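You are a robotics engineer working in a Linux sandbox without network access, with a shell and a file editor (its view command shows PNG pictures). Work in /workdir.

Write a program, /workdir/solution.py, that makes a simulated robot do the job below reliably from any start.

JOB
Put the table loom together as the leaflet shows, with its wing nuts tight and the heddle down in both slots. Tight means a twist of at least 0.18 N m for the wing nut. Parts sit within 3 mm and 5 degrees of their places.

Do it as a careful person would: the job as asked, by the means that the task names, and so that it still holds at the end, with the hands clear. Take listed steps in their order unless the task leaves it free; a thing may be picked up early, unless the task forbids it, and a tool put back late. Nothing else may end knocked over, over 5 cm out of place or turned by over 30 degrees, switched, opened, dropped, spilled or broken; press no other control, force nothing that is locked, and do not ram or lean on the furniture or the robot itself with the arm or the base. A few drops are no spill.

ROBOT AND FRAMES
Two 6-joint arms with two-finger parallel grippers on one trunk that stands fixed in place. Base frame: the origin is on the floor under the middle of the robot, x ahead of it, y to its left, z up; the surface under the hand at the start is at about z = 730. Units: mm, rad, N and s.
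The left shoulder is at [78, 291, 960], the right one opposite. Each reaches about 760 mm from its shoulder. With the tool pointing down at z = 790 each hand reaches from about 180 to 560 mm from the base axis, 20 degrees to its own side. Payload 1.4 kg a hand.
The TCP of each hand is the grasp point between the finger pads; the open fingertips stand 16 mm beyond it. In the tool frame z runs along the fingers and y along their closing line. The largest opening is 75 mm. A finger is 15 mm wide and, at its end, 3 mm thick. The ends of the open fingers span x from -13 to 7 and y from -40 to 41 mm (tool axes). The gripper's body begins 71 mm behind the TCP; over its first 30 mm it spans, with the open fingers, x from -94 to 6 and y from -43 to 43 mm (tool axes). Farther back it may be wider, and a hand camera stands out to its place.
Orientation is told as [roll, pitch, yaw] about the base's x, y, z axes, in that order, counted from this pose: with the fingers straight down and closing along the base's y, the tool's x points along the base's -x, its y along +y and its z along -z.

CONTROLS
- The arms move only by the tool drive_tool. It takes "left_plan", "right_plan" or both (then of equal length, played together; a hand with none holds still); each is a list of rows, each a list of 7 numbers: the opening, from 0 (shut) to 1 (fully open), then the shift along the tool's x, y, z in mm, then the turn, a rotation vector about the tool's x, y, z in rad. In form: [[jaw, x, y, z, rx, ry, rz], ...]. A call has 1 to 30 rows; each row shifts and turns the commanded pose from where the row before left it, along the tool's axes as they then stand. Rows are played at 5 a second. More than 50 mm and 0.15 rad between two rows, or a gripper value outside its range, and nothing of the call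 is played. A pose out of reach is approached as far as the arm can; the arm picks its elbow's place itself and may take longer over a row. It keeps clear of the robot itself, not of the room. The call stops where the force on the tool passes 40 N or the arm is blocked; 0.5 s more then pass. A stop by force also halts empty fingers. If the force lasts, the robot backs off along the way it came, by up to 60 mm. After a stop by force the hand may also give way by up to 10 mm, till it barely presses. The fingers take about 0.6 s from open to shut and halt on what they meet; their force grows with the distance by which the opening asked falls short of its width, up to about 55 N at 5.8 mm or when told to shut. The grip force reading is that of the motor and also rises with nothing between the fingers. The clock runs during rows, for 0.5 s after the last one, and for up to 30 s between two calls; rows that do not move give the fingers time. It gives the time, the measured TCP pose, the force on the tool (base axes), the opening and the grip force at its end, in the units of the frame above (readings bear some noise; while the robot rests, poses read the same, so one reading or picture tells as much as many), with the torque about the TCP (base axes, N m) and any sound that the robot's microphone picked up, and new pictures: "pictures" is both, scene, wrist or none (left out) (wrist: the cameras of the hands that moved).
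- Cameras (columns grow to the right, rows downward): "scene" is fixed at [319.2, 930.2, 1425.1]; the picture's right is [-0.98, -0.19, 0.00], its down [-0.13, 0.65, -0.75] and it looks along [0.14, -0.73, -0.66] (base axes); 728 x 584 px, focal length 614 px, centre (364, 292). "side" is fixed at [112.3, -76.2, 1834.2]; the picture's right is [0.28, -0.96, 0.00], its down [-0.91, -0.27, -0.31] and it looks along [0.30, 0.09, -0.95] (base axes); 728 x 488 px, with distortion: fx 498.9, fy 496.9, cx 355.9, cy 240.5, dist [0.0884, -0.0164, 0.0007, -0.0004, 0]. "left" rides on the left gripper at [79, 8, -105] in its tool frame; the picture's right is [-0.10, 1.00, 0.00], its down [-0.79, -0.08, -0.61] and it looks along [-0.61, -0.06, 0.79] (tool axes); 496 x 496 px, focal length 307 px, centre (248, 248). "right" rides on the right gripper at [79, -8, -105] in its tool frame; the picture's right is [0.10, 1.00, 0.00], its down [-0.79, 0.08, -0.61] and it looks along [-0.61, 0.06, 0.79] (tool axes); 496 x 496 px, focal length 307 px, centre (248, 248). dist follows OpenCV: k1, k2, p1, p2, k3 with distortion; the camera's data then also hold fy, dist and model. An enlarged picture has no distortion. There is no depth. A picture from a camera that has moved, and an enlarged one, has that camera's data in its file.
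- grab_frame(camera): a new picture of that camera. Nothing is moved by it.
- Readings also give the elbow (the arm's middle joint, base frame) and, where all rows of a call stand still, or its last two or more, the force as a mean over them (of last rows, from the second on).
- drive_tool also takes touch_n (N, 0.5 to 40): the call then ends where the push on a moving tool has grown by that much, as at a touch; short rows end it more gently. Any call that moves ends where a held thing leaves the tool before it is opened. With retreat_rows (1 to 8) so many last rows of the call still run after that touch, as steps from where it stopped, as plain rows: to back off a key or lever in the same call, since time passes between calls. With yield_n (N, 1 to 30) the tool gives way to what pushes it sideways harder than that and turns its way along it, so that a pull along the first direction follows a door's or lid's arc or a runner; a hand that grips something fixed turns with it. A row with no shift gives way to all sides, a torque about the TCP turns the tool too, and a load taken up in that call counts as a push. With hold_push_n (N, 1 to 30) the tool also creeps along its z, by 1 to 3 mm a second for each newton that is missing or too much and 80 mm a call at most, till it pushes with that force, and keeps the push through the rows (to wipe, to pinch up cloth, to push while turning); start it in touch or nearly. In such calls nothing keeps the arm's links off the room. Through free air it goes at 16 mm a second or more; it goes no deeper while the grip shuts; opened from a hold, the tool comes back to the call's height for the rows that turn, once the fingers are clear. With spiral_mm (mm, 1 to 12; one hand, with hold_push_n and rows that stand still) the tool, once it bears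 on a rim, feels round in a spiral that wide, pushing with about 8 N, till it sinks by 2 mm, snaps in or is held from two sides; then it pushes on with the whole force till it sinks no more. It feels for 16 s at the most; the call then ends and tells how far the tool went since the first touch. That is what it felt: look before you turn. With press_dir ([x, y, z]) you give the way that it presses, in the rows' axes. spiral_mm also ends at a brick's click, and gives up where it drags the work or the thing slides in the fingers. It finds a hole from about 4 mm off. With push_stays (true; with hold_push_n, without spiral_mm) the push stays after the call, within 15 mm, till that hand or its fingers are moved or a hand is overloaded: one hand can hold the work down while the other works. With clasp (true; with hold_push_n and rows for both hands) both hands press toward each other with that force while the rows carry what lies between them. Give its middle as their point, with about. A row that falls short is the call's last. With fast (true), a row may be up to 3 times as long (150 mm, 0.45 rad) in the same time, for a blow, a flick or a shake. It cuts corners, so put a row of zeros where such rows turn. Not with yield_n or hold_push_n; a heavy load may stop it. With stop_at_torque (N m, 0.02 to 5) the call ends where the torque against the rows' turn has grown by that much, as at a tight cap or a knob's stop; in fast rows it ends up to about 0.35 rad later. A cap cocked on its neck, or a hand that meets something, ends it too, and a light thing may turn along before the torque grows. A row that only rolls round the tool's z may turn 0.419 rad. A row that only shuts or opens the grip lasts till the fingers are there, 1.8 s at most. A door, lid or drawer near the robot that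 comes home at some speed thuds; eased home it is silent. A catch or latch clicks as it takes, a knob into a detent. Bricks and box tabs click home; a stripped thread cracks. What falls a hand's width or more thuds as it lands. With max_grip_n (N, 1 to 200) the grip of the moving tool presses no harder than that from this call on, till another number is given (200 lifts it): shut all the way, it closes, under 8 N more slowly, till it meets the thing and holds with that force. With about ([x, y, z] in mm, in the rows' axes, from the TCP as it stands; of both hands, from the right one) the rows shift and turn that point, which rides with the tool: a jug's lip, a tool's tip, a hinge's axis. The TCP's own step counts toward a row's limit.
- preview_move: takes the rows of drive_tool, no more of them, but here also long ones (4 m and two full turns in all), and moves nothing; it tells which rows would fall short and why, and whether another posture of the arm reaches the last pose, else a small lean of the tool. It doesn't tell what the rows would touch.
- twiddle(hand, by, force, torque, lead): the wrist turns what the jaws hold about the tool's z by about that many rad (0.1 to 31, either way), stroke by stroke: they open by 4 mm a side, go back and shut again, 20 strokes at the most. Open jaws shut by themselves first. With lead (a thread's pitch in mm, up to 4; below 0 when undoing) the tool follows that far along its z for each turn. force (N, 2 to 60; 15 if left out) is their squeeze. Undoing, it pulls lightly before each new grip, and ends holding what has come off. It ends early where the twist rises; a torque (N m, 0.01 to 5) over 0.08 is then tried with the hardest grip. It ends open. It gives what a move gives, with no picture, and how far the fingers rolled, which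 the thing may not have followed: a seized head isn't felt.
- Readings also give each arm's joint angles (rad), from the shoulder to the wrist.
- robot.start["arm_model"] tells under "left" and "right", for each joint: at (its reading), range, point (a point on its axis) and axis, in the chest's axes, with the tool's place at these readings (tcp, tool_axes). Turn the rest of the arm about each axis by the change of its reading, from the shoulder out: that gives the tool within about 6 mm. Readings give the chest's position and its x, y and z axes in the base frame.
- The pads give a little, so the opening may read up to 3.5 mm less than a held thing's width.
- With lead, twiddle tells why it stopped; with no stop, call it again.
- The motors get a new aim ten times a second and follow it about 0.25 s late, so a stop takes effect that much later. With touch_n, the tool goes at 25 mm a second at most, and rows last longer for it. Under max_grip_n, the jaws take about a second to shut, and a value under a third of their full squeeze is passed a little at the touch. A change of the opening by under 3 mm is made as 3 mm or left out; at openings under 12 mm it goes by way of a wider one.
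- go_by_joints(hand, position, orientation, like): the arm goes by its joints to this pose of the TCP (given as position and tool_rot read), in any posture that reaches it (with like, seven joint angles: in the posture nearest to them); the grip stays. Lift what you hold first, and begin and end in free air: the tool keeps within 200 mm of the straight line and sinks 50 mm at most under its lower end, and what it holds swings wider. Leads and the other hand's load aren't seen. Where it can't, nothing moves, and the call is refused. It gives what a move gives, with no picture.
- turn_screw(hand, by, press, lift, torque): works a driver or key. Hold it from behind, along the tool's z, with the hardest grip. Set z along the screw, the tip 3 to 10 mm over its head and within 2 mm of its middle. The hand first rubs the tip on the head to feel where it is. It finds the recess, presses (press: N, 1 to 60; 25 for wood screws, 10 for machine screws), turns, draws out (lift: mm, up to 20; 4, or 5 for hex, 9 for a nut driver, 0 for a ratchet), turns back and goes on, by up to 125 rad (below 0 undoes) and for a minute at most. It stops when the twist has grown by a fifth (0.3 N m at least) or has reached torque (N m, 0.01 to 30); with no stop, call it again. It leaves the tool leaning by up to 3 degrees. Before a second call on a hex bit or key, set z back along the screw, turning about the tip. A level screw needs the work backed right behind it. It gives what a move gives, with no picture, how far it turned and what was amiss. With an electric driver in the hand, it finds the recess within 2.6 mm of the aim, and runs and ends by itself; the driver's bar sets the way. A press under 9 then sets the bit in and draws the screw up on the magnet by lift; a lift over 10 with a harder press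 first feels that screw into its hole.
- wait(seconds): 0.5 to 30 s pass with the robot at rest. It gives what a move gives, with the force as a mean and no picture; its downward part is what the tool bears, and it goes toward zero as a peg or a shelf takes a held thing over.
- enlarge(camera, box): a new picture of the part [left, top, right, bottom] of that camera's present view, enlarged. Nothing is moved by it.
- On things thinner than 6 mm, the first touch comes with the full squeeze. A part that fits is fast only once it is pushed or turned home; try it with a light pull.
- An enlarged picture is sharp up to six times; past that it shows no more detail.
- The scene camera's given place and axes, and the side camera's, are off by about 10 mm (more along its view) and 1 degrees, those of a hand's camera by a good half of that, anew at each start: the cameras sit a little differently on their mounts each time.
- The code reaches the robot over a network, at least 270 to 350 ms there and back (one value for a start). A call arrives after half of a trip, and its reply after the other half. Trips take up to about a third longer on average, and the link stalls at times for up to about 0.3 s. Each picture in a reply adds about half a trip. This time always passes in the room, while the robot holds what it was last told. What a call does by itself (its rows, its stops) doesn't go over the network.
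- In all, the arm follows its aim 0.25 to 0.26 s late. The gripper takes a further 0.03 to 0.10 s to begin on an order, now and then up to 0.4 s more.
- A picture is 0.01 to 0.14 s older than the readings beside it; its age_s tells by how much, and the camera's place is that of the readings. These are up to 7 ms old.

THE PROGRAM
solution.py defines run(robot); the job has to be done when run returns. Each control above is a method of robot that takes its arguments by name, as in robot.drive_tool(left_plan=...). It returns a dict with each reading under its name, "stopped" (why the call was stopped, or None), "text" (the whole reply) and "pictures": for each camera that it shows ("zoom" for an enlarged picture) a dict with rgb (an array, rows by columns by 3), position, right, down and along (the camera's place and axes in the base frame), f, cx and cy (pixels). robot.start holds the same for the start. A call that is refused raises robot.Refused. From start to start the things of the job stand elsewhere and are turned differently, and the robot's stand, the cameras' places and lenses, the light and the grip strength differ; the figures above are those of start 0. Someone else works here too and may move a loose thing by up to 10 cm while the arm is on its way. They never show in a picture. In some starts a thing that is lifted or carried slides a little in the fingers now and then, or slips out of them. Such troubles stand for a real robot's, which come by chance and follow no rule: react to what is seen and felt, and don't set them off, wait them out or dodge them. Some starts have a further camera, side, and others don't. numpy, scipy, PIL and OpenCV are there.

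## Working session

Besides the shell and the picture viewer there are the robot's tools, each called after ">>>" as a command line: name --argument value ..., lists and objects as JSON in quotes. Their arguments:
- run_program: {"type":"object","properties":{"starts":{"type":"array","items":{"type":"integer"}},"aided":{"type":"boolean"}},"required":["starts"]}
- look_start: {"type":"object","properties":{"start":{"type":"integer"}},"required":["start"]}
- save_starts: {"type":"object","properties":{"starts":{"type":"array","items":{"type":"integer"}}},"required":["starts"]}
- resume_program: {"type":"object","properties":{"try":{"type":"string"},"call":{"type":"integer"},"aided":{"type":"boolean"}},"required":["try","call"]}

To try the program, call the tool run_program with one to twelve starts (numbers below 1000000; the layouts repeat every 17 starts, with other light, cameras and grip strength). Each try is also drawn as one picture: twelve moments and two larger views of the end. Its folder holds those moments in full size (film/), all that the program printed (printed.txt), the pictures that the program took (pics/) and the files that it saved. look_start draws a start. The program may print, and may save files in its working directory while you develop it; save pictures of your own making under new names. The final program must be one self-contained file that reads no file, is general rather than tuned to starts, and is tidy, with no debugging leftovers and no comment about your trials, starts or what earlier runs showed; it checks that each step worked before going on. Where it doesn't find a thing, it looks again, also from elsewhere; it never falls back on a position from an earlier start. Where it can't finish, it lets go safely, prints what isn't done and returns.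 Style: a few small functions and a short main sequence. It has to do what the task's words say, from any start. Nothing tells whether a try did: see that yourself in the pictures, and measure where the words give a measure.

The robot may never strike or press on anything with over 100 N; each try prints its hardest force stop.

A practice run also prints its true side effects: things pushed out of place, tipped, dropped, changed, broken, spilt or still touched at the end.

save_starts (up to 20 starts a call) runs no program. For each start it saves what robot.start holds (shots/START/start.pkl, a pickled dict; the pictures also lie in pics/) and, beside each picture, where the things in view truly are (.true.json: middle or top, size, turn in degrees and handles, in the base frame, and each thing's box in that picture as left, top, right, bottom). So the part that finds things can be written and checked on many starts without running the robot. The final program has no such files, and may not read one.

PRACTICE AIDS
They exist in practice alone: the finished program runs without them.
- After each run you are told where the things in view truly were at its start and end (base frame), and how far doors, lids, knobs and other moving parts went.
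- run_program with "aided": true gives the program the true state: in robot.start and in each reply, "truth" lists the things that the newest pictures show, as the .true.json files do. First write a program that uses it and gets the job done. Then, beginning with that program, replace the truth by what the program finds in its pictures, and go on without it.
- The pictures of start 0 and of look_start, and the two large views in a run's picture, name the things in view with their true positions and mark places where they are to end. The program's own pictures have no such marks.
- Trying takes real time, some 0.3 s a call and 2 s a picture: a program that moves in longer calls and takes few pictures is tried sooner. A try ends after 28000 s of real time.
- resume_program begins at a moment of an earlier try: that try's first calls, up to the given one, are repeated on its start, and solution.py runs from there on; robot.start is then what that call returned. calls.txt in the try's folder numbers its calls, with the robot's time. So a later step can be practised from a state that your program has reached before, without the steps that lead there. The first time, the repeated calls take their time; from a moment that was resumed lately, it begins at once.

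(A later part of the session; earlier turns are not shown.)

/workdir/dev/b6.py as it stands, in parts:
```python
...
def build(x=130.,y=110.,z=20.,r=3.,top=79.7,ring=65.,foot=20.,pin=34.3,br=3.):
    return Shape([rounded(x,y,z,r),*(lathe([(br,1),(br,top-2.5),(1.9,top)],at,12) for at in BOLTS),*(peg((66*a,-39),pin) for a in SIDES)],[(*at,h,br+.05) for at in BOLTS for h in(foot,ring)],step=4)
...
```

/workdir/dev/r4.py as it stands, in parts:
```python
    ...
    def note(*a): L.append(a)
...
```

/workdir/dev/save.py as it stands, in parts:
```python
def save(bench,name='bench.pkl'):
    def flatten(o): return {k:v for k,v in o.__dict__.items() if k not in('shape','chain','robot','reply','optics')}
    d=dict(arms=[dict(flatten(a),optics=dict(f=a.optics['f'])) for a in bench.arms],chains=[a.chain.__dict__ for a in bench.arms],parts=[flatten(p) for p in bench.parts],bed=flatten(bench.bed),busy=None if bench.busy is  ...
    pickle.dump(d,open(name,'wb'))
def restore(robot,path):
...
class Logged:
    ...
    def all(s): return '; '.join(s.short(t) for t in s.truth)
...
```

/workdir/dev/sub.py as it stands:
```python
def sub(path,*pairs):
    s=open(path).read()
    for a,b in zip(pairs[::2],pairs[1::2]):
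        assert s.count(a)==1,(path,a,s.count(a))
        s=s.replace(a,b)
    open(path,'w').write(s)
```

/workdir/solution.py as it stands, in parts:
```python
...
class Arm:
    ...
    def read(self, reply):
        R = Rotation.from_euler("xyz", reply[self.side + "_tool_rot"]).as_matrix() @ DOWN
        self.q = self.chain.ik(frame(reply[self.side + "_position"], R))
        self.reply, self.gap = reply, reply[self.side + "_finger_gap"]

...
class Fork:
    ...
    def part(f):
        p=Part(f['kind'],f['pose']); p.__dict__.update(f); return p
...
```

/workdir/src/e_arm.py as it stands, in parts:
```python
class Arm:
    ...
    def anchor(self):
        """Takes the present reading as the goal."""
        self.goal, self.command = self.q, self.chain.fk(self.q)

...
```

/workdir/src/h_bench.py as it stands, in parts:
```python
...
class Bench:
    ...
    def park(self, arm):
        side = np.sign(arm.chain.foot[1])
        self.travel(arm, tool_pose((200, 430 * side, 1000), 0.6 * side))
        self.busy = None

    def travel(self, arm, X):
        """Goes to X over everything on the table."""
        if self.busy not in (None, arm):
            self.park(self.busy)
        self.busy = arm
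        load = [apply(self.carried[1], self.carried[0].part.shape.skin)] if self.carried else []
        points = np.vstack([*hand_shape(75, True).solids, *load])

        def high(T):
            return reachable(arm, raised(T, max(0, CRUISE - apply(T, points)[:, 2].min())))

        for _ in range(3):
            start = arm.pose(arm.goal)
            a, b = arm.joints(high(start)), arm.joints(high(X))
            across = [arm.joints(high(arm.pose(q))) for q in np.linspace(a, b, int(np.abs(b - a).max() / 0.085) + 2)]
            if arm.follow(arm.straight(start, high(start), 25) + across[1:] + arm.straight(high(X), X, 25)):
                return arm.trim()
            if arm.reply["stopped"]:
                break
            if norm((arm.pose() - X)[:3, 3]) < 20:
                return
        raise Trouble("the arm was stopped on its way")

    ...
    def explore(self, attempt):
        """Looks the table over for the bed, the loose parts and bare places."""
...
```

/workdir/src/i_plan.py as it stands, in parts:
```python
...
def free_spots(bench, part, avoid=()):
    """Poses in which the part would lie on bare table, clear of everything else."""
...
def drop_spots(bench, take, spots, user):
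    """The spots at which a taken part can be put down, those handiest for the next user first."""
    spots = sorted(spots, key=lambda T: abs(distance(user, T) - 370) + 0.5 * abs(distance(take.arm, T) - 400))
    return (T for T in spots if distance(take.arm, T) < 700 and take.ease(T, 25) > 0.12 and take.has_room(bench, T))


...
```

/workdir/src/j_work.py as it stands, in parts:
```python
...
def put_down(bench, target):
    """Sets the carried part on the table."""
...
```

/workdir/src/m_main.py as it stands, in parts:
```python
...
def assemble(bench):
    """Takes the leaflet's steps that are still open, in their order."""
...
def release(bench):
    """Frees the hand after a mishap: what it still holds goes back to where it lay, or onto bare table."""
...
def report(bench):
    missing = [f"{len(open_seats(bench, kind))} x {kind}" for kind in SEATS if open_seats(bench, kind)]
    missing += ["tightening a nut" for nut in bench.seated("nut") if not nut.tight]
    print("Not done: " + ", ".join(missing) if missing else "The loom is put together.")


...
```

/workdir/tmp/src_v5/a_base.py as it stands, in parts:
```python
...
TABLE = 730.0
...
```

```bash
cd /workdir; cat src/k_nuts.py src/l_far.py src/m_main.py; cat build.sh; cat dev/save.py
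```

```text
# ---------------------------------------------------------------- tightening

FORK, WIDE, HALF_TURN = 19.0, 48.0, PI + 0.15
FORK_SLANTS = [(0, 0), (0.12, 0), (0.24, 0), (0, -0.1), (0.2, 0.1), (0, -0.2), (0.2, 0.2), (0.1, -0.28)]  # tilt and lean
TIGHT = 0.52  # as the wrist reads it; its friction makes up a part of that


class Fork:
    """A way to swing a hand half a turn about a nut, with a fingertip on each side of its hub."""

    def __init__(self, arm, nut, tilt, lean):
        out = nut - arm.chain.foot
        heading = np.arctan2(out[1], out[0])
        self.arm, self.nut, self.tilt = arm, nut, tilt
        self.lean = rot(lean * np.array([np.sin(heading), -np.cos(heading), 0] if lean > 0 else [0, -1, 0]))
        self.first, self.last = heading + HALF_TURN / 2, heading - HALF_TURN / 2
        self.slack = min(ease(arm, self.pose(h, 11), 0) for h in np.linspace(self.first, self.last, 9))

    def pose(self, heading, rise, turn=0.0):
        return shift(*self.nut + (0, 0, rise), turn) @ frame(R=self.lean) @ tool_pose((0, 0, 0), heading, self.tilt) @ PINCH

    def swing(self, end, gap, **options):
        """Sets the fingers to a gap and turns them to a heading; wide ones keep higher. True if not stopped."""
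        arm, middle = self.arm, (self.first + self.last) / 2
        start = middle + wrap(yaw_of(frame(R=self.lean.T) @ arm.pose(arm.goal) @ frame(R=DOWN)) - middle)
        arm.jaw, rise = gap / 75, 12 if gap == FORK else 21
        path = [arm.joints(self.pose(h, rise)) for h in np.linspace(start, end, int(abs(end - start) / 0.22) + 2)]
        return arm.follow(path, swing=0.27, fast=True, **options)

    def spin(self, wings):
        """Runs the nut down by up to half a turn. True if it resisted."""
        lag = wrap(wings - self.first, PI)
        if abs(lag) > 0.7:
            self.swing(self.first - (-0.2 - lag) % PI, WIDE)
        return not self.swing(self.last, FORK, stop_at_torque=0.2) or self.torque() > 0.3

    def wrench(self, wings):
        """Pinches the nut across its wing tips and turns it in small steps until it is tight. Gives the torque."""
        arm, start = self.arm, self.last + 0.35 + (wings + PI / 2 - self.last - 0.35) % PI
        self.swing(start, WIDE)
        arm.move(self.pose(start - 0.3, 9.5, 0.3), step=4)
        arm.grip(0)
        for turn in np.linspace(0.15, -0.45, 5):
            arm.move(self.pose(start - 0.3, 9.5, turn))
            note("  step", turn, self.torque(), arm.gap, arm.miss(), arm.reply[arm.side + "_force"])  #dbg
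            if self.torque() > TIGHT:
                break
        return self.torque() * (arm.gap > 25)

    def torque(self):
        return self.arm.reply[self.arm.side + "_wrist_torque"][2]


def best_fork(bench, nut):
    """The most upright fork with ample slack, or else the one with the most."""
    forks = []
    for (tilt, lean), arm in product(FORK_SLANTS, sorted(bench.arms, key=lambda arm: distance(arm, frame(nut)))):
        fork = Fork(arm, nut, tilt, lean)
        forks.append((fork.slack - bench.doubt(arm, fork.pose(fork.first, 0)) / 30, fork))
        if forks[-1][0] > 0.14:
            break
    return max(forks, key=lambda r: r[0])[1]


def see_nut(bench, view, nut):
    """Measures a nut on its bolt. Gives its pose as the view shows it, or None if it is not seen there."""
    bed = bench.locate([view])
    T, quality, _ = max((fit([view], nut.shape, X, (0.4, 0.4, 2, 0.001, 0.001, 0.3), reaches=(4, 3, 2, 1.5))
                         for X in bed @ nut.seat @ turns(16)[:8]), key=lambda r: r[1])
    show(view, [(nut.shape, T), (bench.loom, bed)], [(nut.shape, T, 0.0)]); record("nut", bench, [view], seat=nut.seat, result=T, quality=quality)  #dbg
    note("nut", quality, (inv(bed) @ T)[2, 3] - 68, 57.3 * yaw_of(T), view.arm.robot.near(T, "nut"))  #dbg
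    if quality > 0.33:
        nut.seat = shift(*nut.seat[:2, 3], np.clip((inv(bed) @ T)[2, 3], 68, 74), yaw_of(inv(bed) @ T))
        return bed @ nut.seat


def tighten(bench, nut):
    """Runs a nut down with the fingers as a fork around its wings, then wrenches it until the wrist feels it tight."""
    count_move(nut)
    fork = best_fork(bench, apply(bench.bed.pose, (*nut.seat[:2, 3], 68)))
    arm, snug, torque = fork.arm, False, 0.0
    note("TIGHTEN", arm.side, fork.tilt, np.arccos(fork.lean[2, 2]), fork.slack, "call", arm.robot.n)  #dbg
    arm.jaw = WIDE / 75
    bench.travel(arm, reachable(arm, raised(fork.pose(fork.first, 21), 35)))
    for step in range(40):
        seen = see_nut(bench, look(arm), nut)
        if seen is None or torque > TIGHT:
            break
        fork.nut, height = seen[:3, 3], nut.seat[2, 3] - 68
        if step == 0:
            stroke(arm, fork.pose(fork.first, 33), 12)
        elif snug:
            torque = fork.wrench(yaw_of(seen))
            snug = torque > 0.3
        else:
            snug = fork.spin(yaw_of(seen)) and height < 2.5 or height < 0.2
        note(" turn", snug, arm.miss(), "T", fork.torque(), arm.gap, "t", time.time() % 10000, "call", arm.robot.n)  #dbg
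        fork.swing(fork.first, WIDE)
        arm.trim()
    nut.tight = torque > TIGHT and nut.seat[2, 3] < 70.5
    if not nut.tight:
        bench.mishaps.append((arm, arm.pose()))
    arm.move(reachable(arm, raised(arm.pose(), 40)), step=10)
    if seen is None and all(see_nut(bench, view, nut) is None for view in glances(bench, arm, nut)):
        bench.lose(nut)


# ---------------------------------------------------------------- what lies too far

def rake(bench, part):
    """Draws a part that no grasp reaches nearer, with the shut fingertips pressed on its top."""
    arm = min(bench.arms, key=lambda a: distance(a, part.pose))
    out = (part.pose[:3, 3] - arm.chain.foot) * (1, 1, 0) / distance(arm, part.pose)
    top = {"nut": 10}.get(part.kind, part.shape.skin[:, 2].max())
    holds = (tool_pose(back * out + (0, 0, top), np.arctan2(out[1], out[0]), tilt) @ shift(z=-13, yaw=roll)
             for back, tilt, roll in product((3, -2, -7), np.arange(0.8, 1.3, 0.05), (1.95, -1.95)))
    hold = next((H for H in holds if ease(arm, frame(part.pose[:3, 3]) @ H, 5) > 0
                 and room(frame(part.pose[:3, 3]) @ H, 0, bench.things(part)) > 2.5), None)
    count_move(part)
    if hold is None:
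        raise Trouble(f"the {part.kind} is out of reach")
    note("RAKE", part.kind, arm.side, distance(arm, part.pose), hold[:3, 2], "call", arm.robot.n)  #dbg
    arm.jaw = 0.0
    bench.travel(arm, reachable(arm, raised(frame(part.pose[:3, 3]) @ hold, 45)))
    inspect(bench, arm, part)
    stroke(arm, reachable(arm, raised(frame(part.pose[:3, 3]) @ hold, 20)), 1)
    inspect(bench, arm, part)
    X = frame(part.pose[:3, 3]) @ hold
    stroke(arm, X, 8)
    arm.move(frame(-60 * out) @ raised(X, -8), step=3)
    part.pose = flat(frame((arm.pose() - X)[:3, 3]) @ part.pose)
    arm.move(raised(arm.pose(), 35), step=6)
    inspect(bench, arm, part)
    part.pose = flat(part.pose)


def within_reach(bench, bed, slack):
    """Whether, with the bed at that pose, the long parts can be put in and the nuts turned."""
    places = [(kind, bed @ seat) for kind in ("beam", "rail", "shuttle") for seat in SEATS[kind][0]]
    return (all(any(service(arm, *place) > slack for arm in bench.arms) for place in places)
            and all(best_fork(bench, apply(bed, (*at, 68))).slack > slack for at in BOLTS))


def tow(bench, at, way):
    """Hooks a finger behind a bolt and tows the bed that way."""
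    def hook(heading, tilt):
        return tool_pose(apply(bench.bed.pose, (*at, 42)), np.arctan2(way[1], way[0]) + heading, tilt) @ shift(5)

    def worth(arm, *how):
        return min(ease(arm, frame(t * way) @ hook(*how), 0) for t in (0, 1.5)) + min(0, room(hook(*how), 12, things) - 8)

    things = bench.things(bench.bed)
    arm, *how = max(product(bench.arms, (PI / 2, -PI / 2), (0, 0.2, -0.2)), key=lambda w: worth(*w))
    note("TOW", at, way, arm.side, how, worth(arm, *how), "call", arm.robot.n)  #dbg
    arm.jaw = 40 / 75
    bench.travel(arm, reachable(arm, raised(hook(*how), 70)))
    bench.locate([look(arm)])
    stroke(arm, raised(hook(*how), 20), 20)
    arm.grip(12)
    goal, aim = frame(way) @ hook(*how), np.zeros(3)
    for _ in range(4):
        arm.move(frame(aim) @ goal, step=5)
        note("towed", (goal - arm.pose())[:3, 3], "F", arm.reply[arm.side + "_force"])  #dbg
        aim = np.clip(aim + 0.8 * (goal - arm.pose())[:3, 3], -40, 40)
    let_go(bench, arm, 40)
    bench.set_bed(frame(way / 2) @ bench.bed.pose)
    arm.jaw = 1.0
    views = bench.circle_bed(arm, [(400, 0, 0)])
    bench.set_bed(fit(views, SHAPES["bed top"], bench.bed.pose, (20, 20, 1, 0.004, 0.004, 0.2), None, (), (30, 30, 24, 18, 12, 8), "pale")[0])
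    bench.locate(views)
    note("bed now", bench.bed.pose[:2, 3], 57.3 * yaw_of(bench.bed.pose)); show(views[0], [(bench.loom, bench.bed.pose)])  #dbg


def bring_bed(bench):
    """If need be, tows the bed until a hand can swing about each of its bolts."""
    def sweep(goal):
        return [(bench.bed.shape, between(start, goal, t) @ shift(yaw=yaw)) for t, yaw in ((0.5, 0.1), (0.5, -0.1), (1, 0))]

    def in_way(goal):
        return [p for p in bench.loose() if any(clearance(*s, p.shape, p.pose) < 12 for s in sweep(goal))]

    start = bench.bed.pose
    if bench.seated() or within_reach(bench, start, 0.07):
        return
    shifts = sorted(product(range(-120, 50, 10), range(-100, 101, 20)), key=norm)
    goals = list(islice((T for T in (shift(*s) @ start for s in shifts) if within_reach(bench, T, 0.13)), 8))
    if not goals:
        raise Trouble("the bed's bolts are out of reach")
    goal = min(goals, key=lambda T: norm((T - start)[:2, 3]) + sum(p.shape.radius for p in in_way(T)))
    note("bed goal", goal[:2, 3], [p.kind for p in in_way(goal)])  #dbg
    for part in in_way(goal):
        relay(bench, part, SEATS[part.kind][0][0], sweep(goal))
    for _ in range(8):
        ways = [apply(goal, (*at, 0)) - apply(bench.bed.pose, (*at, 0)) for at in BOLTS]
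        at, way = max(zip(BOLTS, ways), key=lambda w: norm(w[1]) + w[1] @ bench.bed.pose[:3, :2] @ w[0] / 135)
        tow(bench, at, way * min(1, 40 / norm(way)))
        if within_reach(bench, bench.bed.pose, 0.08):
            return
    raise Trouble("the bed does not come near enough")


def clear_around(bench):
    """Moves away the nuts and blocks that the finished frame would wall in."""
    walls = [(SHAPES[kind], bench.bed.pose @ seat) for kind in ("rail", "beam", "nut") for seat in SEATS[kind][0]]
    for part in bench.loose("nut", "block"):
        if not bench.seated() and norm((part.pose - bench.bed.pose)[:2, 3]) < 250:
            if not any(take.has_room(bench, take.source, walls) for take in takes(bench, part, part.pose)):
                relay(bench, part, SEATS[part.kind][0][0], [(bench.bed.shape, shift(-40) @ bench.bed.pose)])


# ---------------------------------------------------------------- the job

def open_seats(bench, kind):
    return [s for s in SEATS[kind][0] if all(norm((s - p.seat)[:2, 3]) > 5 for p in bench.seated(kind))]


def install(bench, kind):
    """Brings one more part of a kind to its seat, or else nearer to it."""
    parts, seats = bench.loose(kind), open_seats(bench, kind)
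    if not parts:
        raise Trouble(f"a {kind} is not found")
    plans = [[direct_plan(bench, part, part.pose, seat) for seat in seats] for part in parts]
    costs = np.array([[plan.cost if plan else 5 + norm((part.pose - bench.bed.pose @ seat)[:2, 3]) / 500
                       for seat, plan in zip(seats, row)] for part, row in zip(parts, plans)])
    i, j = min(zip(*linear_sum_assignment(costs)), key=lambda ij: costs[ij])
    if plans[i][j]:
        fit_in(bench, plans[i][j])
    else:
        relay(bench, parts[i], seats[j])


def assemble(bench):
    """Takes the leaflet's steps that are still open, in their order."""
    bring_bed(bench)
    clear_around(bench)
    for kind in SEATS:
        while True:
            slack_nuts = [nut for nut in bench.seated("nut") if not nut.tight]
            if slack_nuts:
                tighten(bench, slack_nuts[0])
            elif open_seats(bench, kind):
                install(bench, kind)
            else:
                break
            save(bench, f"bench{bench.arms[0].robot.n}.pkl")  #dbg


def release(bench):
    """Frees the hand after a mishap: what it still holds goes back to where it lay, or onto bare table."""
    arm, plan = bench.busy, bench.carried
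    if arm is None:
        return
    bench.mishaps.append((arm, arm.pose()))
    if plan and plan.part.seat is None and arm.gap > 3:
        on_loom = plan.source[2, 3] > TABLE + 15 and plan.part.kind != "heddle"
        with suppress(Trouble):
            put_down(bench, next(drop_spots(bench, plan, free_spots(bench, plan.part) * on_loom, arm), plan.source))
    with suppress(Trouble):
        if bench.carried:
            let_go(bench, arm, arm.gap + 15)


def report(bench):
    missing = [f"{len(open_seats(bench, kind))} x {kind}" for kind in SEATS if open_seats(bench, kind)]
    missing += ["tightening a nut" for nut in bench.seated("nut") if not nut.tight]
    print("Not done: " + ", ".join(missing) if missing else "The loom is put together.")


def run(robot):
    robot = Logged(robot)  #dbg
    bench = Bench(robot)
    for attempt in range(12):
        try:
            bench.explore(attempt)
            save(bench, f"bench{bench.arms[0].robot.n}.pkl")  #dbg
            assemble(bench)
            break
        except Trouble as trouble:
            note("TROUBLE", trouble, "call", robot.n, robot.all())  #dbg
            print(f"Looking again: {trouble}.")
            release(bench)
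    for arm in bench.arms:
        with suppress(Trouble):
            bench.park(arm)
    report(bench)
    robot.grab_frame(camera="scene"); note("END", robot.all())  #dbg
#!/bin/bash
# build.sh main_file : sources + a main
cd /workdir; cat src/[a-y]_*.py "$@" > solution.py
def save(bench,name='bench.pkl'):
    def flatten(o): return {k:v for k,v in o.__dict__.items() if k not in('shape','chain','robot','reply','optics')}
    d=dict(arms=[dict(flatten(a),optics=dict(f=a.optics['f'])) for a in bench.arms],chains=[a.chain.__dict__ for a in bench.arms],parts=[flatten(p) for p in bench.parts],bed=flatten(bench.bed),busy=None if bench.busy is None else bench.arms.index(bench.busy),bare=None if bench.bare is None else np.packbits(bench.bare>0))
    pickle.dump(d,open(name,'wb'))
def restore(robot,path):
    d=pickle.load(open(path,'rb')); b=Bench.__new__(Bench); b.arms=[]
    for fa,fc in zip(d['arms'],d['chains']):
        a=Arm.__new__(Arm); a.__dict__.update(fa); a.chain=Chain.__new__(Chain); a.chain.__dict__.update(fc); a.robot=robot; a.jaw_sent=a.jaw; b.arms.append(a)
    def part(f):
        p=Part(f['kind'],f['pose']); p.__dict__.update(f); return p
    b.parts=[part(f) for f in d['parts']]; b.bed=part(d['bed']); b.busy=None if d['busy'] is None else b.arms[d['busy']]
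    b.loom=b.bed.shape; b.carried=None; b.mishaps=[]
    b.bare=np.float32(np.unpackbits(d['bare'])[:GRID[...,0].size].reshape(GRID.shape[:2])) if d.get('bare') is not None else None
    for p in b.seated()[:1]: b.fix(p,p.seat)
    return b
class Logged:
    def __init__(s,r,n=0): n or pickle.dump(r.start,open('start.pkl','wb')); s.r=r; s.start=r.start; s.Refused=r.Refused; s.n=n
    truth=()
    def short(s,t): return f"{t['name'].split()[-1]}{[round(v) for v in t['centre']]} {t['yaw']:.0f}/{t.get('tilt')}"
    def near(s,T,kind=''): return [s.short(t) for t in s.truth if norm(np.array(t['centre'][:2])-T[:2,3])<30 and t['name'].endswith(kind)]
    def all(s): return '; '.join(s.short(t) for t in s.truth)
    def __getattr__(s,name):
        f=getattr(s.r,name)
        def g(**k):
            out=f(**k); s.n+=1
            if out.get('truth') and name=='grab_frame': t=out['truth']; s.truth=t['things'] if isinstance(t,dict) else t
            if name not in('grab_frame','enlarge'):
                extra=[l for l in out['text'].split('\n') if not l.startswith(('left_','right_','clock','chest','stopped')) and 'joints allow' not in l and 'out of reach' not in l]
                if extra: note('TEXT',s.n,extra)
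                open('replies.txt','a').write(f"#{s.n} {name} {[(a,len(b) if a.endswith('plan') else b) for a,b in k.items()]}\n{out['text']}\n")
            return out
        return g
MID={'bed':39.5,'shuttle':8.5,'riser':7,'rail':16,'beam':11.5,'nut':9,'block':21,'heddle':34}
def true_error(bench,bed):
    """estimate minus truth of the held part's centre, in the true bed's axes; and true tilt"""
    plan=bench.carried; held=plan.held; arm=plan.arm; k=plan.part.kind; T=arm.pose()@held; c=apply(T,(0,0,MID[k]))
    tb=[t for t in arm.robot.truth if t['name']=='loom bed']; tp=[t for t in arm.robot.truth if t['name'].endswith(k) and norm(np.array(t['centre'])-c)<30]
    if not tb or not tp: return None
    B=shift(*tb[0]['centre'][:2],730,yaw_of(bed)+wrap(np.radians(tb[0]['yaw'])-yaw_of(bed),PI))
    return np.r_[apply(inv(bed),c)-apply(inv(B),tp[0]['centre']),tp[0]['tilt']].round(1)
def record(tag,bench,views,**k):
    arm=views[0].arm
    with open('records.pkl','ab') as f:
        pickle.dump(dict(tag=tag,views=[(v.n,v.gap) for v in views],side=arm.side,bed=bench.bed.pose,parts=[(p.kind,p.pose,p.seat) for p in bench.parts],
            truth=arm.robot.truth,force=arm.reply[arm.side+'_force'],call=arm.robot.n,shown=SHOWN[0],**k),f)
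```

```bash
cd /workdir; sed -i 's/apply(self.carried\[1\], self.carried\[0\].part.shape.skin)/apply(self.carried.held, self.carried.part.shape.skin)/' src/h_bench.py; ./build.sh dev/save.py; python - <<'E'
import ast,builtins,symtable
src=open('/workdir/solution.py').read()
t=symtable.symtable(src,'s','exec')
top={s.get_name() for s in t.get_symbols() if s.is_assigned() or s.is_imported() or s.is_namespace()}
def walk(t):
    for s in t.get_symbols():
        if s.is_global() and s.is_referenced() and s.get_name() not in top and not hasattr(builtins,s.get_name()): print('undefined',s.get_name(),'in',t.get_name())
    for c in t.get_children(): walk(c)
walk(t)
E
cat > dev/lint.py <<'E'
import ast,builtins,symtable,sys
src=open(sys.argv[1] if len(sys.argv)>1 else '/workdir/solution.py').read()
t=symtable.symtable(src,'s','exec')
top={s.get_name() for s in t.get_symbols() if s.is_assigned() or s.is_imported() or s.is_namespace()}
used=set()
def walk(t):
    for s in t.get_symbols():
        if s.is_global() and s.is_referenced():
            used.add(s.get_name())
            if s.get_name() not in top and not hasattr(builtins,s.get_name()): print('undefined',s.get_name(),'in',t.get_name())
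        if t.get_type()=='function' and s.is_local() and not s.is_referenced() and not s.is_parameter() and s.get_name()!='_' and not any(s.get_name() in [x.get_name() for x in c.get_symbols()] for c in t.get_children()): print('unused local',s.get_name(),'in',t.get_name())
    for c in t.get_children(): walk(c)
walk(t)
print('unused top',top-used-{'run'})
E
python dev/lint.py; free -m; cat dev/sh.py
```

```text
unused local w in show
unused local angles in lathe
unused local c in __init__
unused local o in __init__
unused local T in joined
unused local part in hand_shape
unused local s in hand_shape
unused local tint in share
unused local total in share
unused local local in linearise
unused local centre in levers
unused local T in residual
unused local side in survey
unused local ahead in survey
unused local aside in survey
unused local spread in refind_bed
unused local span in refind_bed
unused local rise in swing
unused local part in install
unused top {'GRASP', 'restore'}
               total        used        free      shared  buff/cache   available
Mem:            3984         344        3327          13         545        3640
Swap:              0           0           0
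# sh.py run pattern [k] : list show numbers before matching stroke lines
import sys,re
L=open(f'/workdir/runs/{sys.argv[1]}/notes.txt').read().split('\n'); last=None
for i,l in enumerate(L):
    if l.startswith('  show'): last=int(l.split()[1])
    elif re.search(sys.argv[2],l): print(i+1,f'[s{last}]',l[:int(sys.argv[3]) if len(sys.argv)>3 else 190])
```

```bash
cd /workdir; ls runs/034_start16/ | grep -v show_ | head -50; ls dev; cat dev/m*.py | tail -30
```

```text
bare0.png
bare1.png
bench123.pkl
bench149.pkl
bench176.pkl
bench201.pkl
bench216.pkl
bench243.pkl
bench262.pkl
bench287.pkl
bench310.pkl
bench365.pkl
bench388.pkl
bench457.pkl
bench480.pkl
bench53.pkl
bench604.pkl
bench638.pkl
bench727.pkl
bench73.pkl
bench751.pkl
bench772.pkl
bench797.pkl
bench838.pkl
bench99.pkl
calls.txt
film
film.png
measures.pkl
notes.txt
pics
printed.txt
replies.txt
solution.py
b1.py
b10.py
b11.py
b12.py
b2.py
b3.py
b4.py
b5.py
b6.py
b7.py
b8.py
b9.py
bm.py
c1.py
c2.py
g1.py
g2.py
g3.py
g4.py
g5.py
g6.py
g7.py
geo.py
h1.py
h10.py
h11.py
h12.py
h2.py
h3.py
h4.py
h5.py
h6.py
h7.py
h8.py
h9.py
hd1.py
k1.py
k2.py
k3.py
k4.py
k5.py
k6.py
k7.py
kin0.py
layouts.py
lib.py
lint.py
m1.py
m10.py
m2.py
m3.py
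m4.py
m5.py
m6.py
m7.py
m8.py
m9.py
mv1.py
p1.py
p2.py
pics.py
q1.py
r1.py
r2.py
r3.py
r4.py
s1.py
s2.py
save.py
sh.py
srch.py
sub.py
t1.py
t2.py
t3.py
t4.py
vis0.py
            ok=arm.follow([arm.joints(fork_pose(bolt,h,tilt))]); T=arm.reply[arm.side+'_wrist_torque'][2]
            note('ramp',k,57.3*wrap(yaw_of(arm.pose()@frame(R=DOWN))-h),(fork_pose(bolt,h,tilt)-arm.pose())[:3,3],'T',T,arm.gap,arm.reply[arm.side+'_gripper_force'],[l for l in arm.reply['text'].split('\n') if not l.startswith(('left','right','clock','chest','stopped'))],tr(arm) if k%3==0 and T>0.15 else '')
            if T>0.9 or 'crack' in arm.reply['text']: done=True
            if done or h<last: break
        if done: break
    arm.grip(WIDE); arm.move(reachable(arm,raised(arm.pose(),40)),step=8)
    for kind in ('block','heddle'):
        for seat in SEATS[kind][0]:
            plans=[direct_plan(bench,p,p.pose,seat) for p in bench.parts if p.kind==kind and p.seat is None]
            plans=[p for p in plans if p]
            note('plans',kind,[(p.arm.side,round(p.cost,2),p.grasp.lean) for p in plans])
            if plans:
                save(bench,f'bench{arm.robot.n}.pkl')
                fit_in(bench,min(plans,key=lambda p:p.cost)); note(tr(arm,kind))
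exec(open('/workdir/dev/bm.py').read())
for run in sorted(glob.glob('runs/034*/measures.pkl')):
    run=run.split('/')[1]; s=int(run.split('start')[1])
    T0={}
    for f in glob.glob(f'shots/{s}/pics/*.true.json'):
        d=json.load(open(f)); d=d['things'] if isinstance(d,dict) else d
        for t in d: T0[(t['name'],tuple(t['centre']))]=t
    R=records(run); seen=set(T0)
    out=[]
    for r in R:
        for t in r['truth']:
            k=(t['name'],tuple(t['centre']))
            if t['centre'][2]<752 and not any(n==k[0] and norm(np.array(c)-k[1])<4 for n,c in seen):
                seen.add(k); out.append(f"{r['call']}:{t['name'].split()[-1]}{[int(v) for v in t['centre']]}")
    print(run,len(T0),out)
    print('   relays:',[l.split()[1]+' '+l[l.index('] [')+2:l.index('730.]')+4] for l in open(f'runs/{run}/notes.txt') if l.startswith('PLAN') and '730.]' in l])
```

```bash
cd /workdir; cat > dev/mk.sh <<'E'
#!/bin/bash
# mk.sh RUN CALL : build a solution that resumes from a saved bench
cd /workdir
cat > tmp/resume_main.py <<EOF
def run(robot):
    robot = Logged(robot, $2)
    bench = restore(robot, '/workdir/runs/$1/bench$2.pkl')
    for arm in bench.arms: arm.read(robot.start); arm.anchor()
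    for attempt in range(${3:-2}):
        try:
            if attempt: bench.explore(attempt)
            assemble(bench)
            break
        except Trouble as trouble:
            note("TROUBLE", trouble, "call", robot.n, robot.all())
            release(bench)
    for arm in bench.arms:
        with suppress(Trouble):
            bench.park(arm)
    report(bench)
    robot.grab_frame(camera="scene"); note("END", robot.all())
EOF
./build.sh dev/save.py tmp/resume_main.py
E
chmod +x dev/mk.sh; grep -n "PLAN\|TIGHTEN\|TROUBLE" runs/034_start16/notes.txt | cut -c1-160; sed -n '478,482p' runs/034_start16/calls.txt | cut -c1-200
```

```text
23:PLAN shuttle right [ 536. -320.] [345.  27. 750.] 0.0 -1.43 call 53 t 7979.96
43:PLAN riser right [ 262. -409.] [239. -20. 750.] 0.0 -1.36 call 73 t 8280.58
66:PLAN riser right [538. -94.] [453. -13. 750.] 0.45 -1.02 call 99 t 8629.16
89:PLAN riser left [ 401. -131.] [446. 152. 750.] 0.68 -0.82 call 123 t 8666.69
111:PLAN riser right [ 202. -288.] [237. 147. 750.] 0.6 -0.81 call 149 t 8706.53
135:PLAN rail left [518. 422.] [447.  72. 764.] 0.0 -1.45 call 176 t 8752.21
161:PLAN rail left [293. 335.] [ 300. -100.  730.] 0.45 -1.14 call 201 t 8811.36
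175:PLAN rail right [ 302. -101.] [240.  63. 764.] 0.3 -0.7 call 216 t 8837.39
201:PLAN beam left [350. 234.] [340. 151. 782.] 0.0 -1.47 call 243 t 8886.65
221:PLAN beam left [367. 283.] [345. -19. 782.] 0.0 -1.46 call 262 t 8922.1
252:PLAN nut right [ 280. -296.] [240. -24. 804.] 0.0 -1.49 call 287 t 8997.02
271:TIGHTEN right 0.1 0.28 0.27 call 310
339:PLAN nut right [ 382. -366.] [448. -14. 804.] 0.0 -1.4 call 365 t 9332.46
358:TIGHTEN right 0.12 0.0 0.21 call 388
421:PLAN nut right [ 359. -317.] [236. 150. 804.] 0.0 -1.29 call 457 t 9590.37
440:TIGHTEN left 0.1 0.28 0.18 call 480
527:PLAN nut right [ 432. -214.] [444. 160. 804.] 0.9 -0.34 call 604 t 206.83
557:TIGHTEN left 0 0.0 0.3 call 638
621:PLAN block right [ 220. -164.] [238.  72. 782.] 0.31 -0.61 call 727 t 536.16
641:PLAN block left [612.  94.] [420. 400. 730.] 1.46 -0.62 call 751 t 581.62
655:PLAN block left [428. 401.] [446.  77. 782.] 0.0 -1.45 call 772 t 611.86
679:PLAN heddle left [532.  77.] [342.  73. 755.] 0.0 -1.1 call 797 t 661.42
694:TROUBLE the hand does not get at the heddle call 807 bed[342, 69, 770] 0/0; riser[446, -17, 757] -111/0; riser[237, -16, 757] -5/0; riser[238, 155, 757] 11/
698:PLAN heddle left [538.  83.] [342.  75. 755.] 0.0 -1.04 call 838 t 709.12
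784:TROUBLE the heddle does not go on call 889 bed[349, 68, 770] -1/0; riser[453, -19, 757] -111/0; riser[243, -16, 757] -5/0; riser[245, 155, 757] 11/0; riser[
791:TROUBLE the arm was stopped on its way call 920 bed[350, 68, 770] -1/0; riser[453, -19, 757] -111/0; riser[244, -16, 757] -6/0; riser[246, 155, 757] 11/0; r
793:TROUBLE the arm was stopped on its way call 928 bed[350, 68, 770] -1/0; riser[453, -19, 757] -111/0; riser[244, -16, 757] -6/0; riser[246, 155, 757] 11/0; r
796:TROUBLE the arm was stopped on its way call 935 bed[350, 68, 770] -1/0; riser[453, -19, 757] -111/0; riser[244, -16, 757] -6/0; riser[246, 155, 757] 11/0; r
804:TROUBLE the arm was stopped on its way call 941 bed[350, 68, 770] -1/0; riser[453, -19, 757] -111/0; riser[244, -16, 757] -6/0; riser[246, 155, 757] 11/0; r
832:TROUBLE the arm was stopped on its way call 973 bed[350, 68, 770] -1/0; riser[453, -19, 757] -111/0; riser[244, -16, 757] -6/0; riser[246, 155, 757] 11/0; r
478 1401.5 s drive_tool
479 1403.5 s drive_tool
480 1406.0 s drive_tool
481 1413.2 s drive_tool
482 1417.7 s drive_tool
```

```bash
cd /workdir; dev/mk.sh 034_start16 797 1
```

```text
(no output)
```

>>> resume_program --try "034_start16" --call 797 --aided true

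```text
start 16: the program crashed; ended at 2203 s after 2 calls; force stops 0; side effects: none; picture: runs/035_start16/film.png
truly, at the start (base frame, mm): loom bed middle [345.0, 61.0, 770.0], turned 1.0 degrees; frame riser middle [537.0, -98.0, 737.0], turned -137.0 degrees; frame riser middle [263.0, -406.0, 737.0], turned 17.0 degrees; frame riser middle [205.0, -284.0, 737.0], turned 55.0 degrees; frame riser middle [400.0, -135.0, 737.0], turned -148.0 degrees; side rail middle [300.0, 329.0, 746.0], turned 94.0 degrees; side rail middle [523.0, 414.0, 746.0], turned -76.0 degrees; warp beam middle [353.0, 228.0, 741.0], turned -2.0 degrees; warp beam middle [370.0, 277.0, 741.0], turned 1.0 degrees; heddle block middle [611.0, 87.0, 751.0], turned -159.0 degrees; heddle block middle [218.0, -167.0, 751.0], turned -129.0 degrees; rigid heddle middle [534.0, 73.0, 772.0], turned -96.0 degrees; wound shuttle middle [538.0, -321.0, 739.0], turned -60.0 degrees; wing nut middle [429.0, -218.0, 739.0], turned -7.0 degrees; wing nut middle [360.0, -316.0, 739.0], turned 177.0 degrees; wing nut middle [382.0, -365.0, 739.0], turned 134.0 degrees
truly, at the end (base frame, mm): loom bed middle [342.0, 69.0, 770.0], turned 0.0 degrees; frame riser middle [446.0, -17.0, 757.0], turned -111.0 degrees; frame riser middle [237.0, -16.0, 757.0], turned -5.0 degrees; frame riser middle [238.0, 155.0, 757.0], turned 11.0 degrees; frame riser middle [448.0, 154.0, 757.0], turned -85.0 degrees; side rail middle [237.0, 70.0, 780.0], turned 179.0 degrees; side rail middle [447.0, 68.0, 780.0], turned 180.0 degrees; warp beam middle [342.0, 154.0, 793.0], turned 0.0 degrees; warp beam middle [341.0, -16.0, 793.0], turned -1.0 degrees; heddle block middle [448.0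, 68.0, 803.0], turned 180.0 degrees; heddle block middle [237.0, 70.0, 803.0], turned 179.0 degrees; rigid heddle middle [534.0, 73.0, 772.0], turned -96.0 degrees; wound shuttle middle [341.0, 30.0, 759.0], turned -1.0 degrees; wing nut middle [448.0, 153.0, 807.0], turned -15.0 degrees; wing nut middle [238.0, 155.0, 807.0], turned 99.0 degrees; wing nut middle [446.0, -17.0, 807.0], turned 63.0 degrees
Traceback (most recent call last):
  File "solution.py", line 1738, in run
    assemble(bench)
    ~~~~~~~~^^^^^^^
  File "solution.py", line 1641, in assemble
    install(bench, kind)
    ~~~~~~~^^^^^^^^^^^^^
  File "solution.py", line 1626, in install
    fit_in(bench, plans[i][j])
    ~~~~~~^^^^^^^^^^^^^^^^^^^^
  File "solution.py", line 1357, in fit_in
    pick(bench, plan)
    ~~~~^^^^^^^^^^^^^
  File "solution.py", line 1213, in pick
    reach_for(bench, plan)
    ~~~~~~~~~^^^^^^^^^^^^^
  File "solution.py", line 1193, in reach_for
    stroke(arm, reachable(arm, raised(part.pose @ grasp.pose, grasp.depth + 18)), 8)
    ~~~~~~^^^^^^^^^^^^^^^^^^^^^^^^^^^^^^^^^^^^^^^^^^^^^^^^^^^^^^^^^^^^^^^^^^^^^^^^^^
  File "solution.py", line 1177, in stroke
    arm.follow(path + arm.straight(top, X, 4) + arm.straight(X, raised(X, -depth), 3))
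    ~~~~~~~~~~^^^^^^^^^^^^^^^^^^^^^^^^^^^^^^^^^^^^^^^^^^^^^^^^^^^^^^^^^^^^^^^^^^^^^^^^
  File "solution.py", line 563, in follow
    rows, self.jaw_sent = [[self.jaw] + [0.0] * 6] * (self.jaw != self.jaw_sent), self.jaw
                          ~~~~~~~~~~~~~~~~~~~~~~~~~^~~~~~~~~~~~~~~~~~~~~~~~~~~~~
TypeError: can't multiply sequence by non-int of type 'numpy.bool'
```

```bash
cd /workdir; python - <<'E'
exec(open('dev/sub.py').read())
sub('src/e_arm.py','''rows, self.jaw_sent = [[self.jaw] + [0.0] * 6] * (self.jaw != self.jaw_sent), self.jaw''','''rows = [[float(self.jaw)] + [0.0] * 6] if self.jaw != self.jaw_sent else []
        self.jaw_sent = self.jaw''')
E
grep -n "\] \* \|) \* (" src/*.py | grep -v dbg | cut -c1-170; dev/mk.sh 034_start16 797 1
```

```text
src/b_shape.py:36:                rows += [np.r_[a + (b - a) * (t + 0.5) / count, (b - a) / length, normals[i], normals[j],
src/c_vision.py:47:        lines = np.dstack([xx - yy, 2 * xy]) * (crest / (power + 0.013 ** 2))[..., None]
src/c_vision.py:70:        u = (np.stack(np.meshgrid(*[np.arange(64)] * 2), 2).reshape(-1, 2) + 0.5) * self.size / 64
src/c_vision.py:72:        far = apply(mount, np.c_[(u - self.centre) / self.f, np.ones(len(u))] * 300)
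src/c_vision.py:96:    n = along[:, ::-1] * (-1, 1) / (norm(along)[:, None] + 1e-12)
src/c_vision.py:98:    local, steps = apply(inv(pivot), p), np.diag([1e-2] * 3 + [1e-4] * 3)
src/c_vision.py:103:    return cv2.remap(image, (u[:, None] + s[:, None] * n[:, None]).astype(np.float32), None,
src/c_vision.py:111:    power = xx * n[:, :1] ** 2 + yy * n[:, 1:] ** 2 + 2 * xy * n[:, :1] * n[:, 1:]
src/c_vision.py:115:    strength = np.maximum(b - across[:, 1:-1], 0) * ((b >= a) & (b > c))
src/c_vision.py:164:            total += np.maximum(lines[..., 0] * (n[:, 0] ** 2 - n[:, 1] ** 2) + lines[..., 1] * 2 * n[:, 0] * n[:, 1], 0) @ weight
src/d_chain.py:15:        angles = (np.array(model["at"])[self.JOINTS] - self.ZERO) * (sense, 1, 1, 1, sense, sense)
src/d_chain.py:40:        r = np.hypot(x, y) - self.links[1][0] - self.links[4][2] * np.sin(pitch)
src/d_chain.py:41:        z -= self.links[1][2] + self.links[4][2] * np.cos(pitch)
src/d_chain.py:59:        centre = apply(frames[-1], self.tool[:3, 3] * (0, 0, 0.4))
src/d_chain.py:61:        return np.array([a[1] * d[0] - a[0] * d[1] for a, d in arms]) / 100
src/e_arm.py:4:    SPREAD = np.r_[[0.015] * 3, [0.05] * 3, [0.003] * 3, 13, 4, 4, 3, 3, 6, [0.007] * 3]
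src/e_arm.py:33:        return self.errors[:6] + np.r_[0, self.errors[6:9], 0, 0] * self.chain.levers(q)
src/e_arm.py:67:        rows = [[float(self.jaw)] + [0.0] * 6] if self.jaw != self.jaw_sent else []
src/e_arm.py:69:        for q in np.clip([*path, *[path[-1]] * rest], self.chain.low + 0.03, self.chain.high - 0.03):
src/e_arm.py:73:            rows += [self.row(start + (q - start) * (i + 1) / count) for i in range(count)]
src/f_calib.py:37:    spread, sights = [15] * 3 + [0.06] * 3, []
src/h_bench.py:56:    size = np.clip(arm.optics["f"] * half / z, 42, 248)
src/i_plan.py:43:    ways = product(GRIPS[kind][1], TILTS + STEEP * rough, yaws, (0, *LEANS[:4 if small else None] * rough))
src/j_work.py:49:        part.pose = raised(part.pose, np.clip(short, 0, max(0, level + 6 - part.pose[2, 3])) * (part.kind != "heddle"))
src/j_work.py:124:        rock = twist(np.r_[0, 0, 0, np.cos(2.4 * attempt), np.sin(2.4 * attempt) / 2, 0] * 0.012 * attempt)
src/k_nuts.py:48:        return self.torque() * (arm.gap > 25)
src/l_far.py:6:    out = (part.pose[:3, 3] - arm.chain.foot) * (1, 1, 0) / distance(arm, part.pose)
```

>>> resume_program --try "034_start16" --call 797 --aided true

```text
start 16: the program crashed; ended at 2343 s after 51 calls; force stops 0; side effects: tl heddle is still touched; picture: runs/036_start16/film.png
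truly, at the start (base frame, mm): loom bed middle [345.0, 61.0, 770.0], turned 1.0 degrees; frame riser middle [537.0, -98.0, 737.0], turned -137.0 degrees; frame riser middle [263.0, -406.0, 737.0], turned 17.0 degrees; frame riser middle [205.0, -284.0, 737.0], turned 55.0 degrees; frame riser middle [400.0, -135.0, 737.0], turned -148.0 degrees; side rail middle [300.0, 329.0, 746.0], turned 94.0 degrees; side rail middle [523.0, 414.0, 746.0], turned -76.0 degrees; warp beam middle [353.0, 228.0, 741.0], turned -2.0 degrees; warp beam middle [370.0, 277.0, 741.0], turned 1.0 degrees; heddle block middle [611.0, 87.0, 751.0], turned -159.0 degrees; heddle block middle [218.0, -167.0, 751.0], turned -129.0 degrees; rigid heddle middle [534.0, 73.0, 772.0], turned -96.0 degrees; wound shuttle middle [538.0, -321.0, 739.0], turned -60.0 degrees; wing nut middle [429.0, -218.0, 739.0], turned -7.0 degrees; wing nut middle [360.0, -316.0, 739.0], turned 177.0 degrees; wing nut middle [382.0, -365.0, 739.0], turned 134.0 degrees
truly, at the end (base frame, mm): loom bed middle [342.0, 69.0, 770.0], turned 0.0 degrees; frame riser middle [237.0, -16.0, 757.0], turned -5.0 degrees; frame riser middle [448.0, 153.0, 757.0], turned -85.0 degrees; side rail middle [237.0, 70.0, 780.0], turned 180.0 degrees; side rail middle [447.0, 68.0, 780.0], turned 180.0 degrees; warp beam middle [342.0, 154.0, 793.0], turned 0.0 degrees; warp beam middle [341.0, -16.0, 793.0], turned -1.0 degrees; heddle block middle [447.0, 68.0, 803.0], turned 179.0 degrees; heddle block middle [237.0, 70.0, 803.0], turned 180.0 degrees; rigid heddle middle [339.0, 67.0, 840.0], turned -3.0 degrees; wound shuttle middle [341.0, 30.0, 759.0], turned -1.0 degrees; wing nut middle [447.0, 153.0, 807.0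], turned -14.0 degrees; wing nut middle [237.0, 155.0, 807.0], turned 99.0 degrees; wing nut middle [236.0, -15.0, 807.0], turned -9.0 degrees; heddle holder middle [535.0, 73.0, 743.0], turned -96.0 degrees; button tin middle [310.0, -565.0, 738.0], turned -80.0 degrees
Traceback (most recent call last):
  File "solution.py", line 1739, in run
    assemble(bench)
    ~~~~~~~~^^^^^^^
  File "solution.py", line 1642, in assemble
    install(bench, kind)
    ~~~~~~~^^^^^^^^^^^^^
  File "solution.py", line 1627, in install
    fit_in(bench, plans[i][j])
    ~~~~~~^^^^^^^^^^^^^^^^^^^^
  File "solution.py", line 1359, in fit_in
    engage(bench, plan, seat)
    ~~~~~~^^^^^^^^^^^^^^^^^^^
  File "solution.py", line 1317, in engage
    raise Trouble(f"the {part.kind} does not go on")
<run_path>.Trouble: the heddle does not go on

During handling of the above exception, another exception occurred:

Traceback (most recent call last):
  File "solution.py", line 1743, in run
    release(bench)
    ~~~~~~~^^^^^^^
  File "solution.py", line 1657, in release
    put_down(bench, next(drop_spots(bench, plan, free_spots(bench, plan.part) * on_loom, arm), plan.source))
                                                 ~~~~~~~~~~~~~~~~~~~~~~~~~~~~~^~~~~~~~~
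TypeError: can't multiply sequence by non-int of type 'numpy.bool'
```

```bash
cd /workdir; python - <<'E'
exec(open('dev/sub.py').read())
sub('src/m_main.py','''        on_loom = plan.source[2, 3] > TABLE + 15 and plan.part.kind != "heddle"
        with suppress(Trouble):
            put_down(bench, next(drop_spots(bench, plan, free_spots(bench, plan.part) * on_loom, arm), plan.source))''','''        on_loom = plan.source[2, 3] > TABLE + 15 and plan.part.kind != "heddle"
        spots = free_spots(bench, plan.part) if on_loom else []
        with suppress(Trouble):
            put_down(bench, next(drop_spots(bench, plan, spots, arm), plan.source))''')
E
cut -c1-200 runs/036_start16/notes.txt | grep -v "show"
```

```text
PLAN heddle left [532.  77.] [342.  73. 755.] 0.0 -1.1 call 797 t 5831.99
inspect heddle [ 4.47  2.1  -0.01] 0.13 0.76 0
inspect heddle [-1.95 -2.27  0.02] -0.0 0.49 0
at grasp [ 3.01 -3.78  5.79] [ 2.97 -1.12  5.73] F [4.8, -2.0, 0.0]
inspect heddle [ 0.22 -1.17 -0.01] -0.2 0.52 0
at grasp [-1.88 -1.94 -5.4 ] [-0.32 -1.56 -0.84] F [6.9, -3.2, 0.5]
inspect heddle [-0.65 -0.29 -0.01] 0.1 0.51 0
at grasp [ 0.04 -1.52  2.82] [ 0.87 -2.63  3.05] F [4.4, -2.2, 0.0]
gripped 7.0 8.0
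lifted 7.0
   held 0.52 [ 0.7   0.64 -2.82 -0.2  -0.35 -0.  ] 7.0
   bed 0.64 [-1.74 -0.17  0.1   0.05  0.18  0.06]
   held 0.44 [ 2.03 -0.09 -2.81  1.31 -0.36 -0.09] 7.0
   bed 0.63 [ 0.34 -0.28 -0.34  0.12  0.33  0.16]
stroke heddle 0 [-0.08 -2.26 -5.57 -1.85 -0.67 -0.24] [-6.74 -4.41] F [1.4, -0.6, 4.0] err [-1.5 -1.2  3.4  0. ]
   held 0.45 [-0.97  0.   -2.83  1.36 -0.36 -0.04] 7.0
   bed 0.63 [-0.73 -0.74 -0.02  0.05  0.24 -0.16]
stroke heddle 1 [ 3.8  -0.84 -5.39 -0.53 -0.48  0.12] [-6.21 -4.56] F [-0.1, 1.3, 2.5] err [ 1.5 -1.5  3.6  1. ]
   held 0.46 [-1.05  0.06 -2.83  1.42 -0.36 -0.07] 7.0
   bed 0.65 [ 0.15  0.18 -0.27  0.01  0.27 -0.01]
stroke heddle 2 [ 0.1  -0.78 -5.59 -0.37 -0.6   0.01] [-6.63 -4.56] F [1.3, -0.3, 5.1] err [ 1.7 -1.6  3.4  1. ]
   held 0.46 [-1.06  0.04 -2.83  1.42 -0.36 -0.08] 7.0
   bed 0.65 [-0.19  0.25  0.03 -0.22  0.28  0.02]
stroke heddle 3 [-0.07 -0.33 -5.52 -0.12 -0.67 -0.32] [-6.68 -4.37] F [0.5, -0.6, 3.8] err [ 1.5 -1.3  3.5  1. ]
   held 0.46 [-1.06 -0.03 -2.83  1.39 -0.36 -0.02] 7.0
   bed 0.64 [ 1.03  1.15 -0.32 -0.32  0.26  0.2 ]
stroke heddle 4 [-0.05 -0.41 -5.6  -0.   -0.63 -0.48] [-6.68 -4.51] F [0.6, -0.3, 4.2] err [ 1.6 -1.4  3.4  1. ]
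   held 0.46 [-1.01  0.07 -2.83  1.39 -0.36 -0.03] 7.0
   bed 0.64 [-0.05 -0.17 -0.21 -0.25  0.27  0.04]
stroke heddle 5 [ 1.37 -0.04 -5.4  -0.09 -0.76  0.18] [-6.71 -4.09] F [1.3, -1.2, 4.5] err [ 0.9 -1.   3.6  1. ]
   held 0.45 [-1.03  0.01 -2.83  1.39 -0.36 -0.02] 7.0
   bed 0.64 [-1.03 -0.84 -0.17  0.05  0.19 -0.21]
stroke heddle 6 [ 0.74 -0.36 -5.13 -0.55 -0.84  0.27] [-6.59 -3.68] F [1.5, -0.4, 4.5] err [ 1.2 -1.   3.9  1. ]
   held 0.46 [-1.01  0.01 -2.83  1.35 -0.36  0.03] 7.0
   bed 0.63 [ 0.79  1.27 -0.36 -0.21  0.19  0.19]
stroke heddle 7 [ 0.12 -0.12 -4.7  -0.56 -1.05 -0.1 ] [-6.51 -2.89] F [-0.3, 0.8, 3.8] err [ 1.5 -1.8  3.3  1. ]
   held 0.47 [-1.04  0.04 -2.83  1.38 -0.36  0.04] 7.0
   bed 0.65 [-0.75 -1.37 -0.53  0.31  0.31 -0.1 ]
stroke heddle 8 [ 0.54 -0.94 -5.16 -1.14 -0.88  0.5 ] [-6.67 -3.65] F [0.0, 0.4, 4.1] err [ 1.  -0.3  3.8  0. ]
   held 0.48 [-1.04 -0.03 -2.83  1.36 -0.36  0.07] 7.0
   bed 0.63 [ 1.19  1.27 -0.15 -0.26  0.19  0.12]
stroke heddle 9 [ 0.13 -0.22 -5.   -0.6  -0.96 -0.12] [-6.66 -3.34] F [0.3, -0.9, 5.2] err [ 1.6 -1.9  3.   0. ]
   held 0.42 [-1.07  0.   -2.83 -0.82 -0.36 -0.01] 7.0
   bed 0.66 [-0.57 -0.73 -1.05 -0.26  0.23 -0.15]
stroke heddle 10 [ 0.32  4.84  8.71  1.41 -1.02 -0.11] [ 6.94 10.48] F [2.9, -1.3, 13.1] err [1.7 0.  3.7 0. ]
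   held 0.48 [-1.16  0.02 -2.83  1.38 -0.36 -0.08] 7.0
   bed 0.64 [-0.18  0.26 -0.53 -0.37  0.32  0.09]
stroke heddle 11 [ 0.49 -2.63 -5.21 -2.29 -1.03 -0.51] [-7.   -3.41] F [1.3, -0.7, 4.6] err [ 1.9 -1.3  3.8  1. ]
   held 0.51 [ 2.59  0.05 -2.81 -0.74 -0.36 -0.2 ] 7.0
   bed 0.64 [-0.54 -1.37 -1.76 -0.12  0.15 -0.2 ]
stroke heddle 12 [-2.33  5.1  14.75  1.45 -1.04  0.6 ] [12.93 16.57] F [3.7, -0.3, 17.6] err [-0.9  0.2  5.7  2. ]
   held 0.52 [-2.42  0.05 -2.84 -0.94 -0.36 -0.34] 7.0
   bed 0.62 [-0.05 -0.05 -1.53 -0.04  0.17  0.01]
stroke heddle 13 [ 4.33  0.37 12.25 -0.95 -0.39  0.56] [11.58 12.93] F [3.4, 1.1, 15.5] err [5.1 0.9 6.2 5. ]
   held 0.52 [-2.02  0.   -2.83 -1.07 -0.36 -0.43] 7.0
   bed 0.63 [-0.53 -0.34 -1.34 -0.1   0.23  0.01]
stroke heddle 14 [ 4.6  -1.19 13.85 -0.63 -1.72  0.7 ] [10.89 16.81] F [6.1, -0.3, 17.7] err [4.6 1.2 6.8 4. ]
   held 0.53 [-2.72  0.03 -2.84 -0.98 -0.36 -0.58] 7.0
   bed 0.65 [-0.53 -0.08 -1.75 -0.05  0.26 -0.06]
stroke heddle 15 [ 5.45 -1.92 14.39 -1.9  -2.02  0.41] [10.92 17.86] F [6.2, -1.0, 17.1] err [6.2 1.2 7.3 5. ]
   held 0.54 [-2.75  0.03 -2.84 -0.93 -0.36 -0.64] 7.0
   bed 0.66 [-0.19 -0.31 -1.74 -0.14  0.26 -0.03]
stroke heddle 16 [ 5.41 -3.15 16.98 -1.59 -3.51 -0.37] [10.92 23.05] F [4.2, 0.3, 18.1] err [5.3 0.8 7.9 3. ]
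   held 0.56 [ 2.33  1.18 -2.81  0.08 -0.35  0.41] 7.0
   bed 0.64 [-0.07  0.38 -1.95 -0.06  0.34  0.03]
stroke heddle 17 [ 0.29 -4.87 18.2  -3.7  -4.41 -1.97] [10.5  25.91] F [5.3, -1.1, 18.8] err [0.7 0.4 7.  4. ]
TROUBLE the heddle does not go on call 848 bed[342, 69, 770] 0/0; riser[237, -16, 757] -5/0; riser[448, 154, 757] -85/0; rail[237, 70, 780] 180/0; rail[447, 68, 780] 180/0; beam[342, 154, 793] 0/0; be
```

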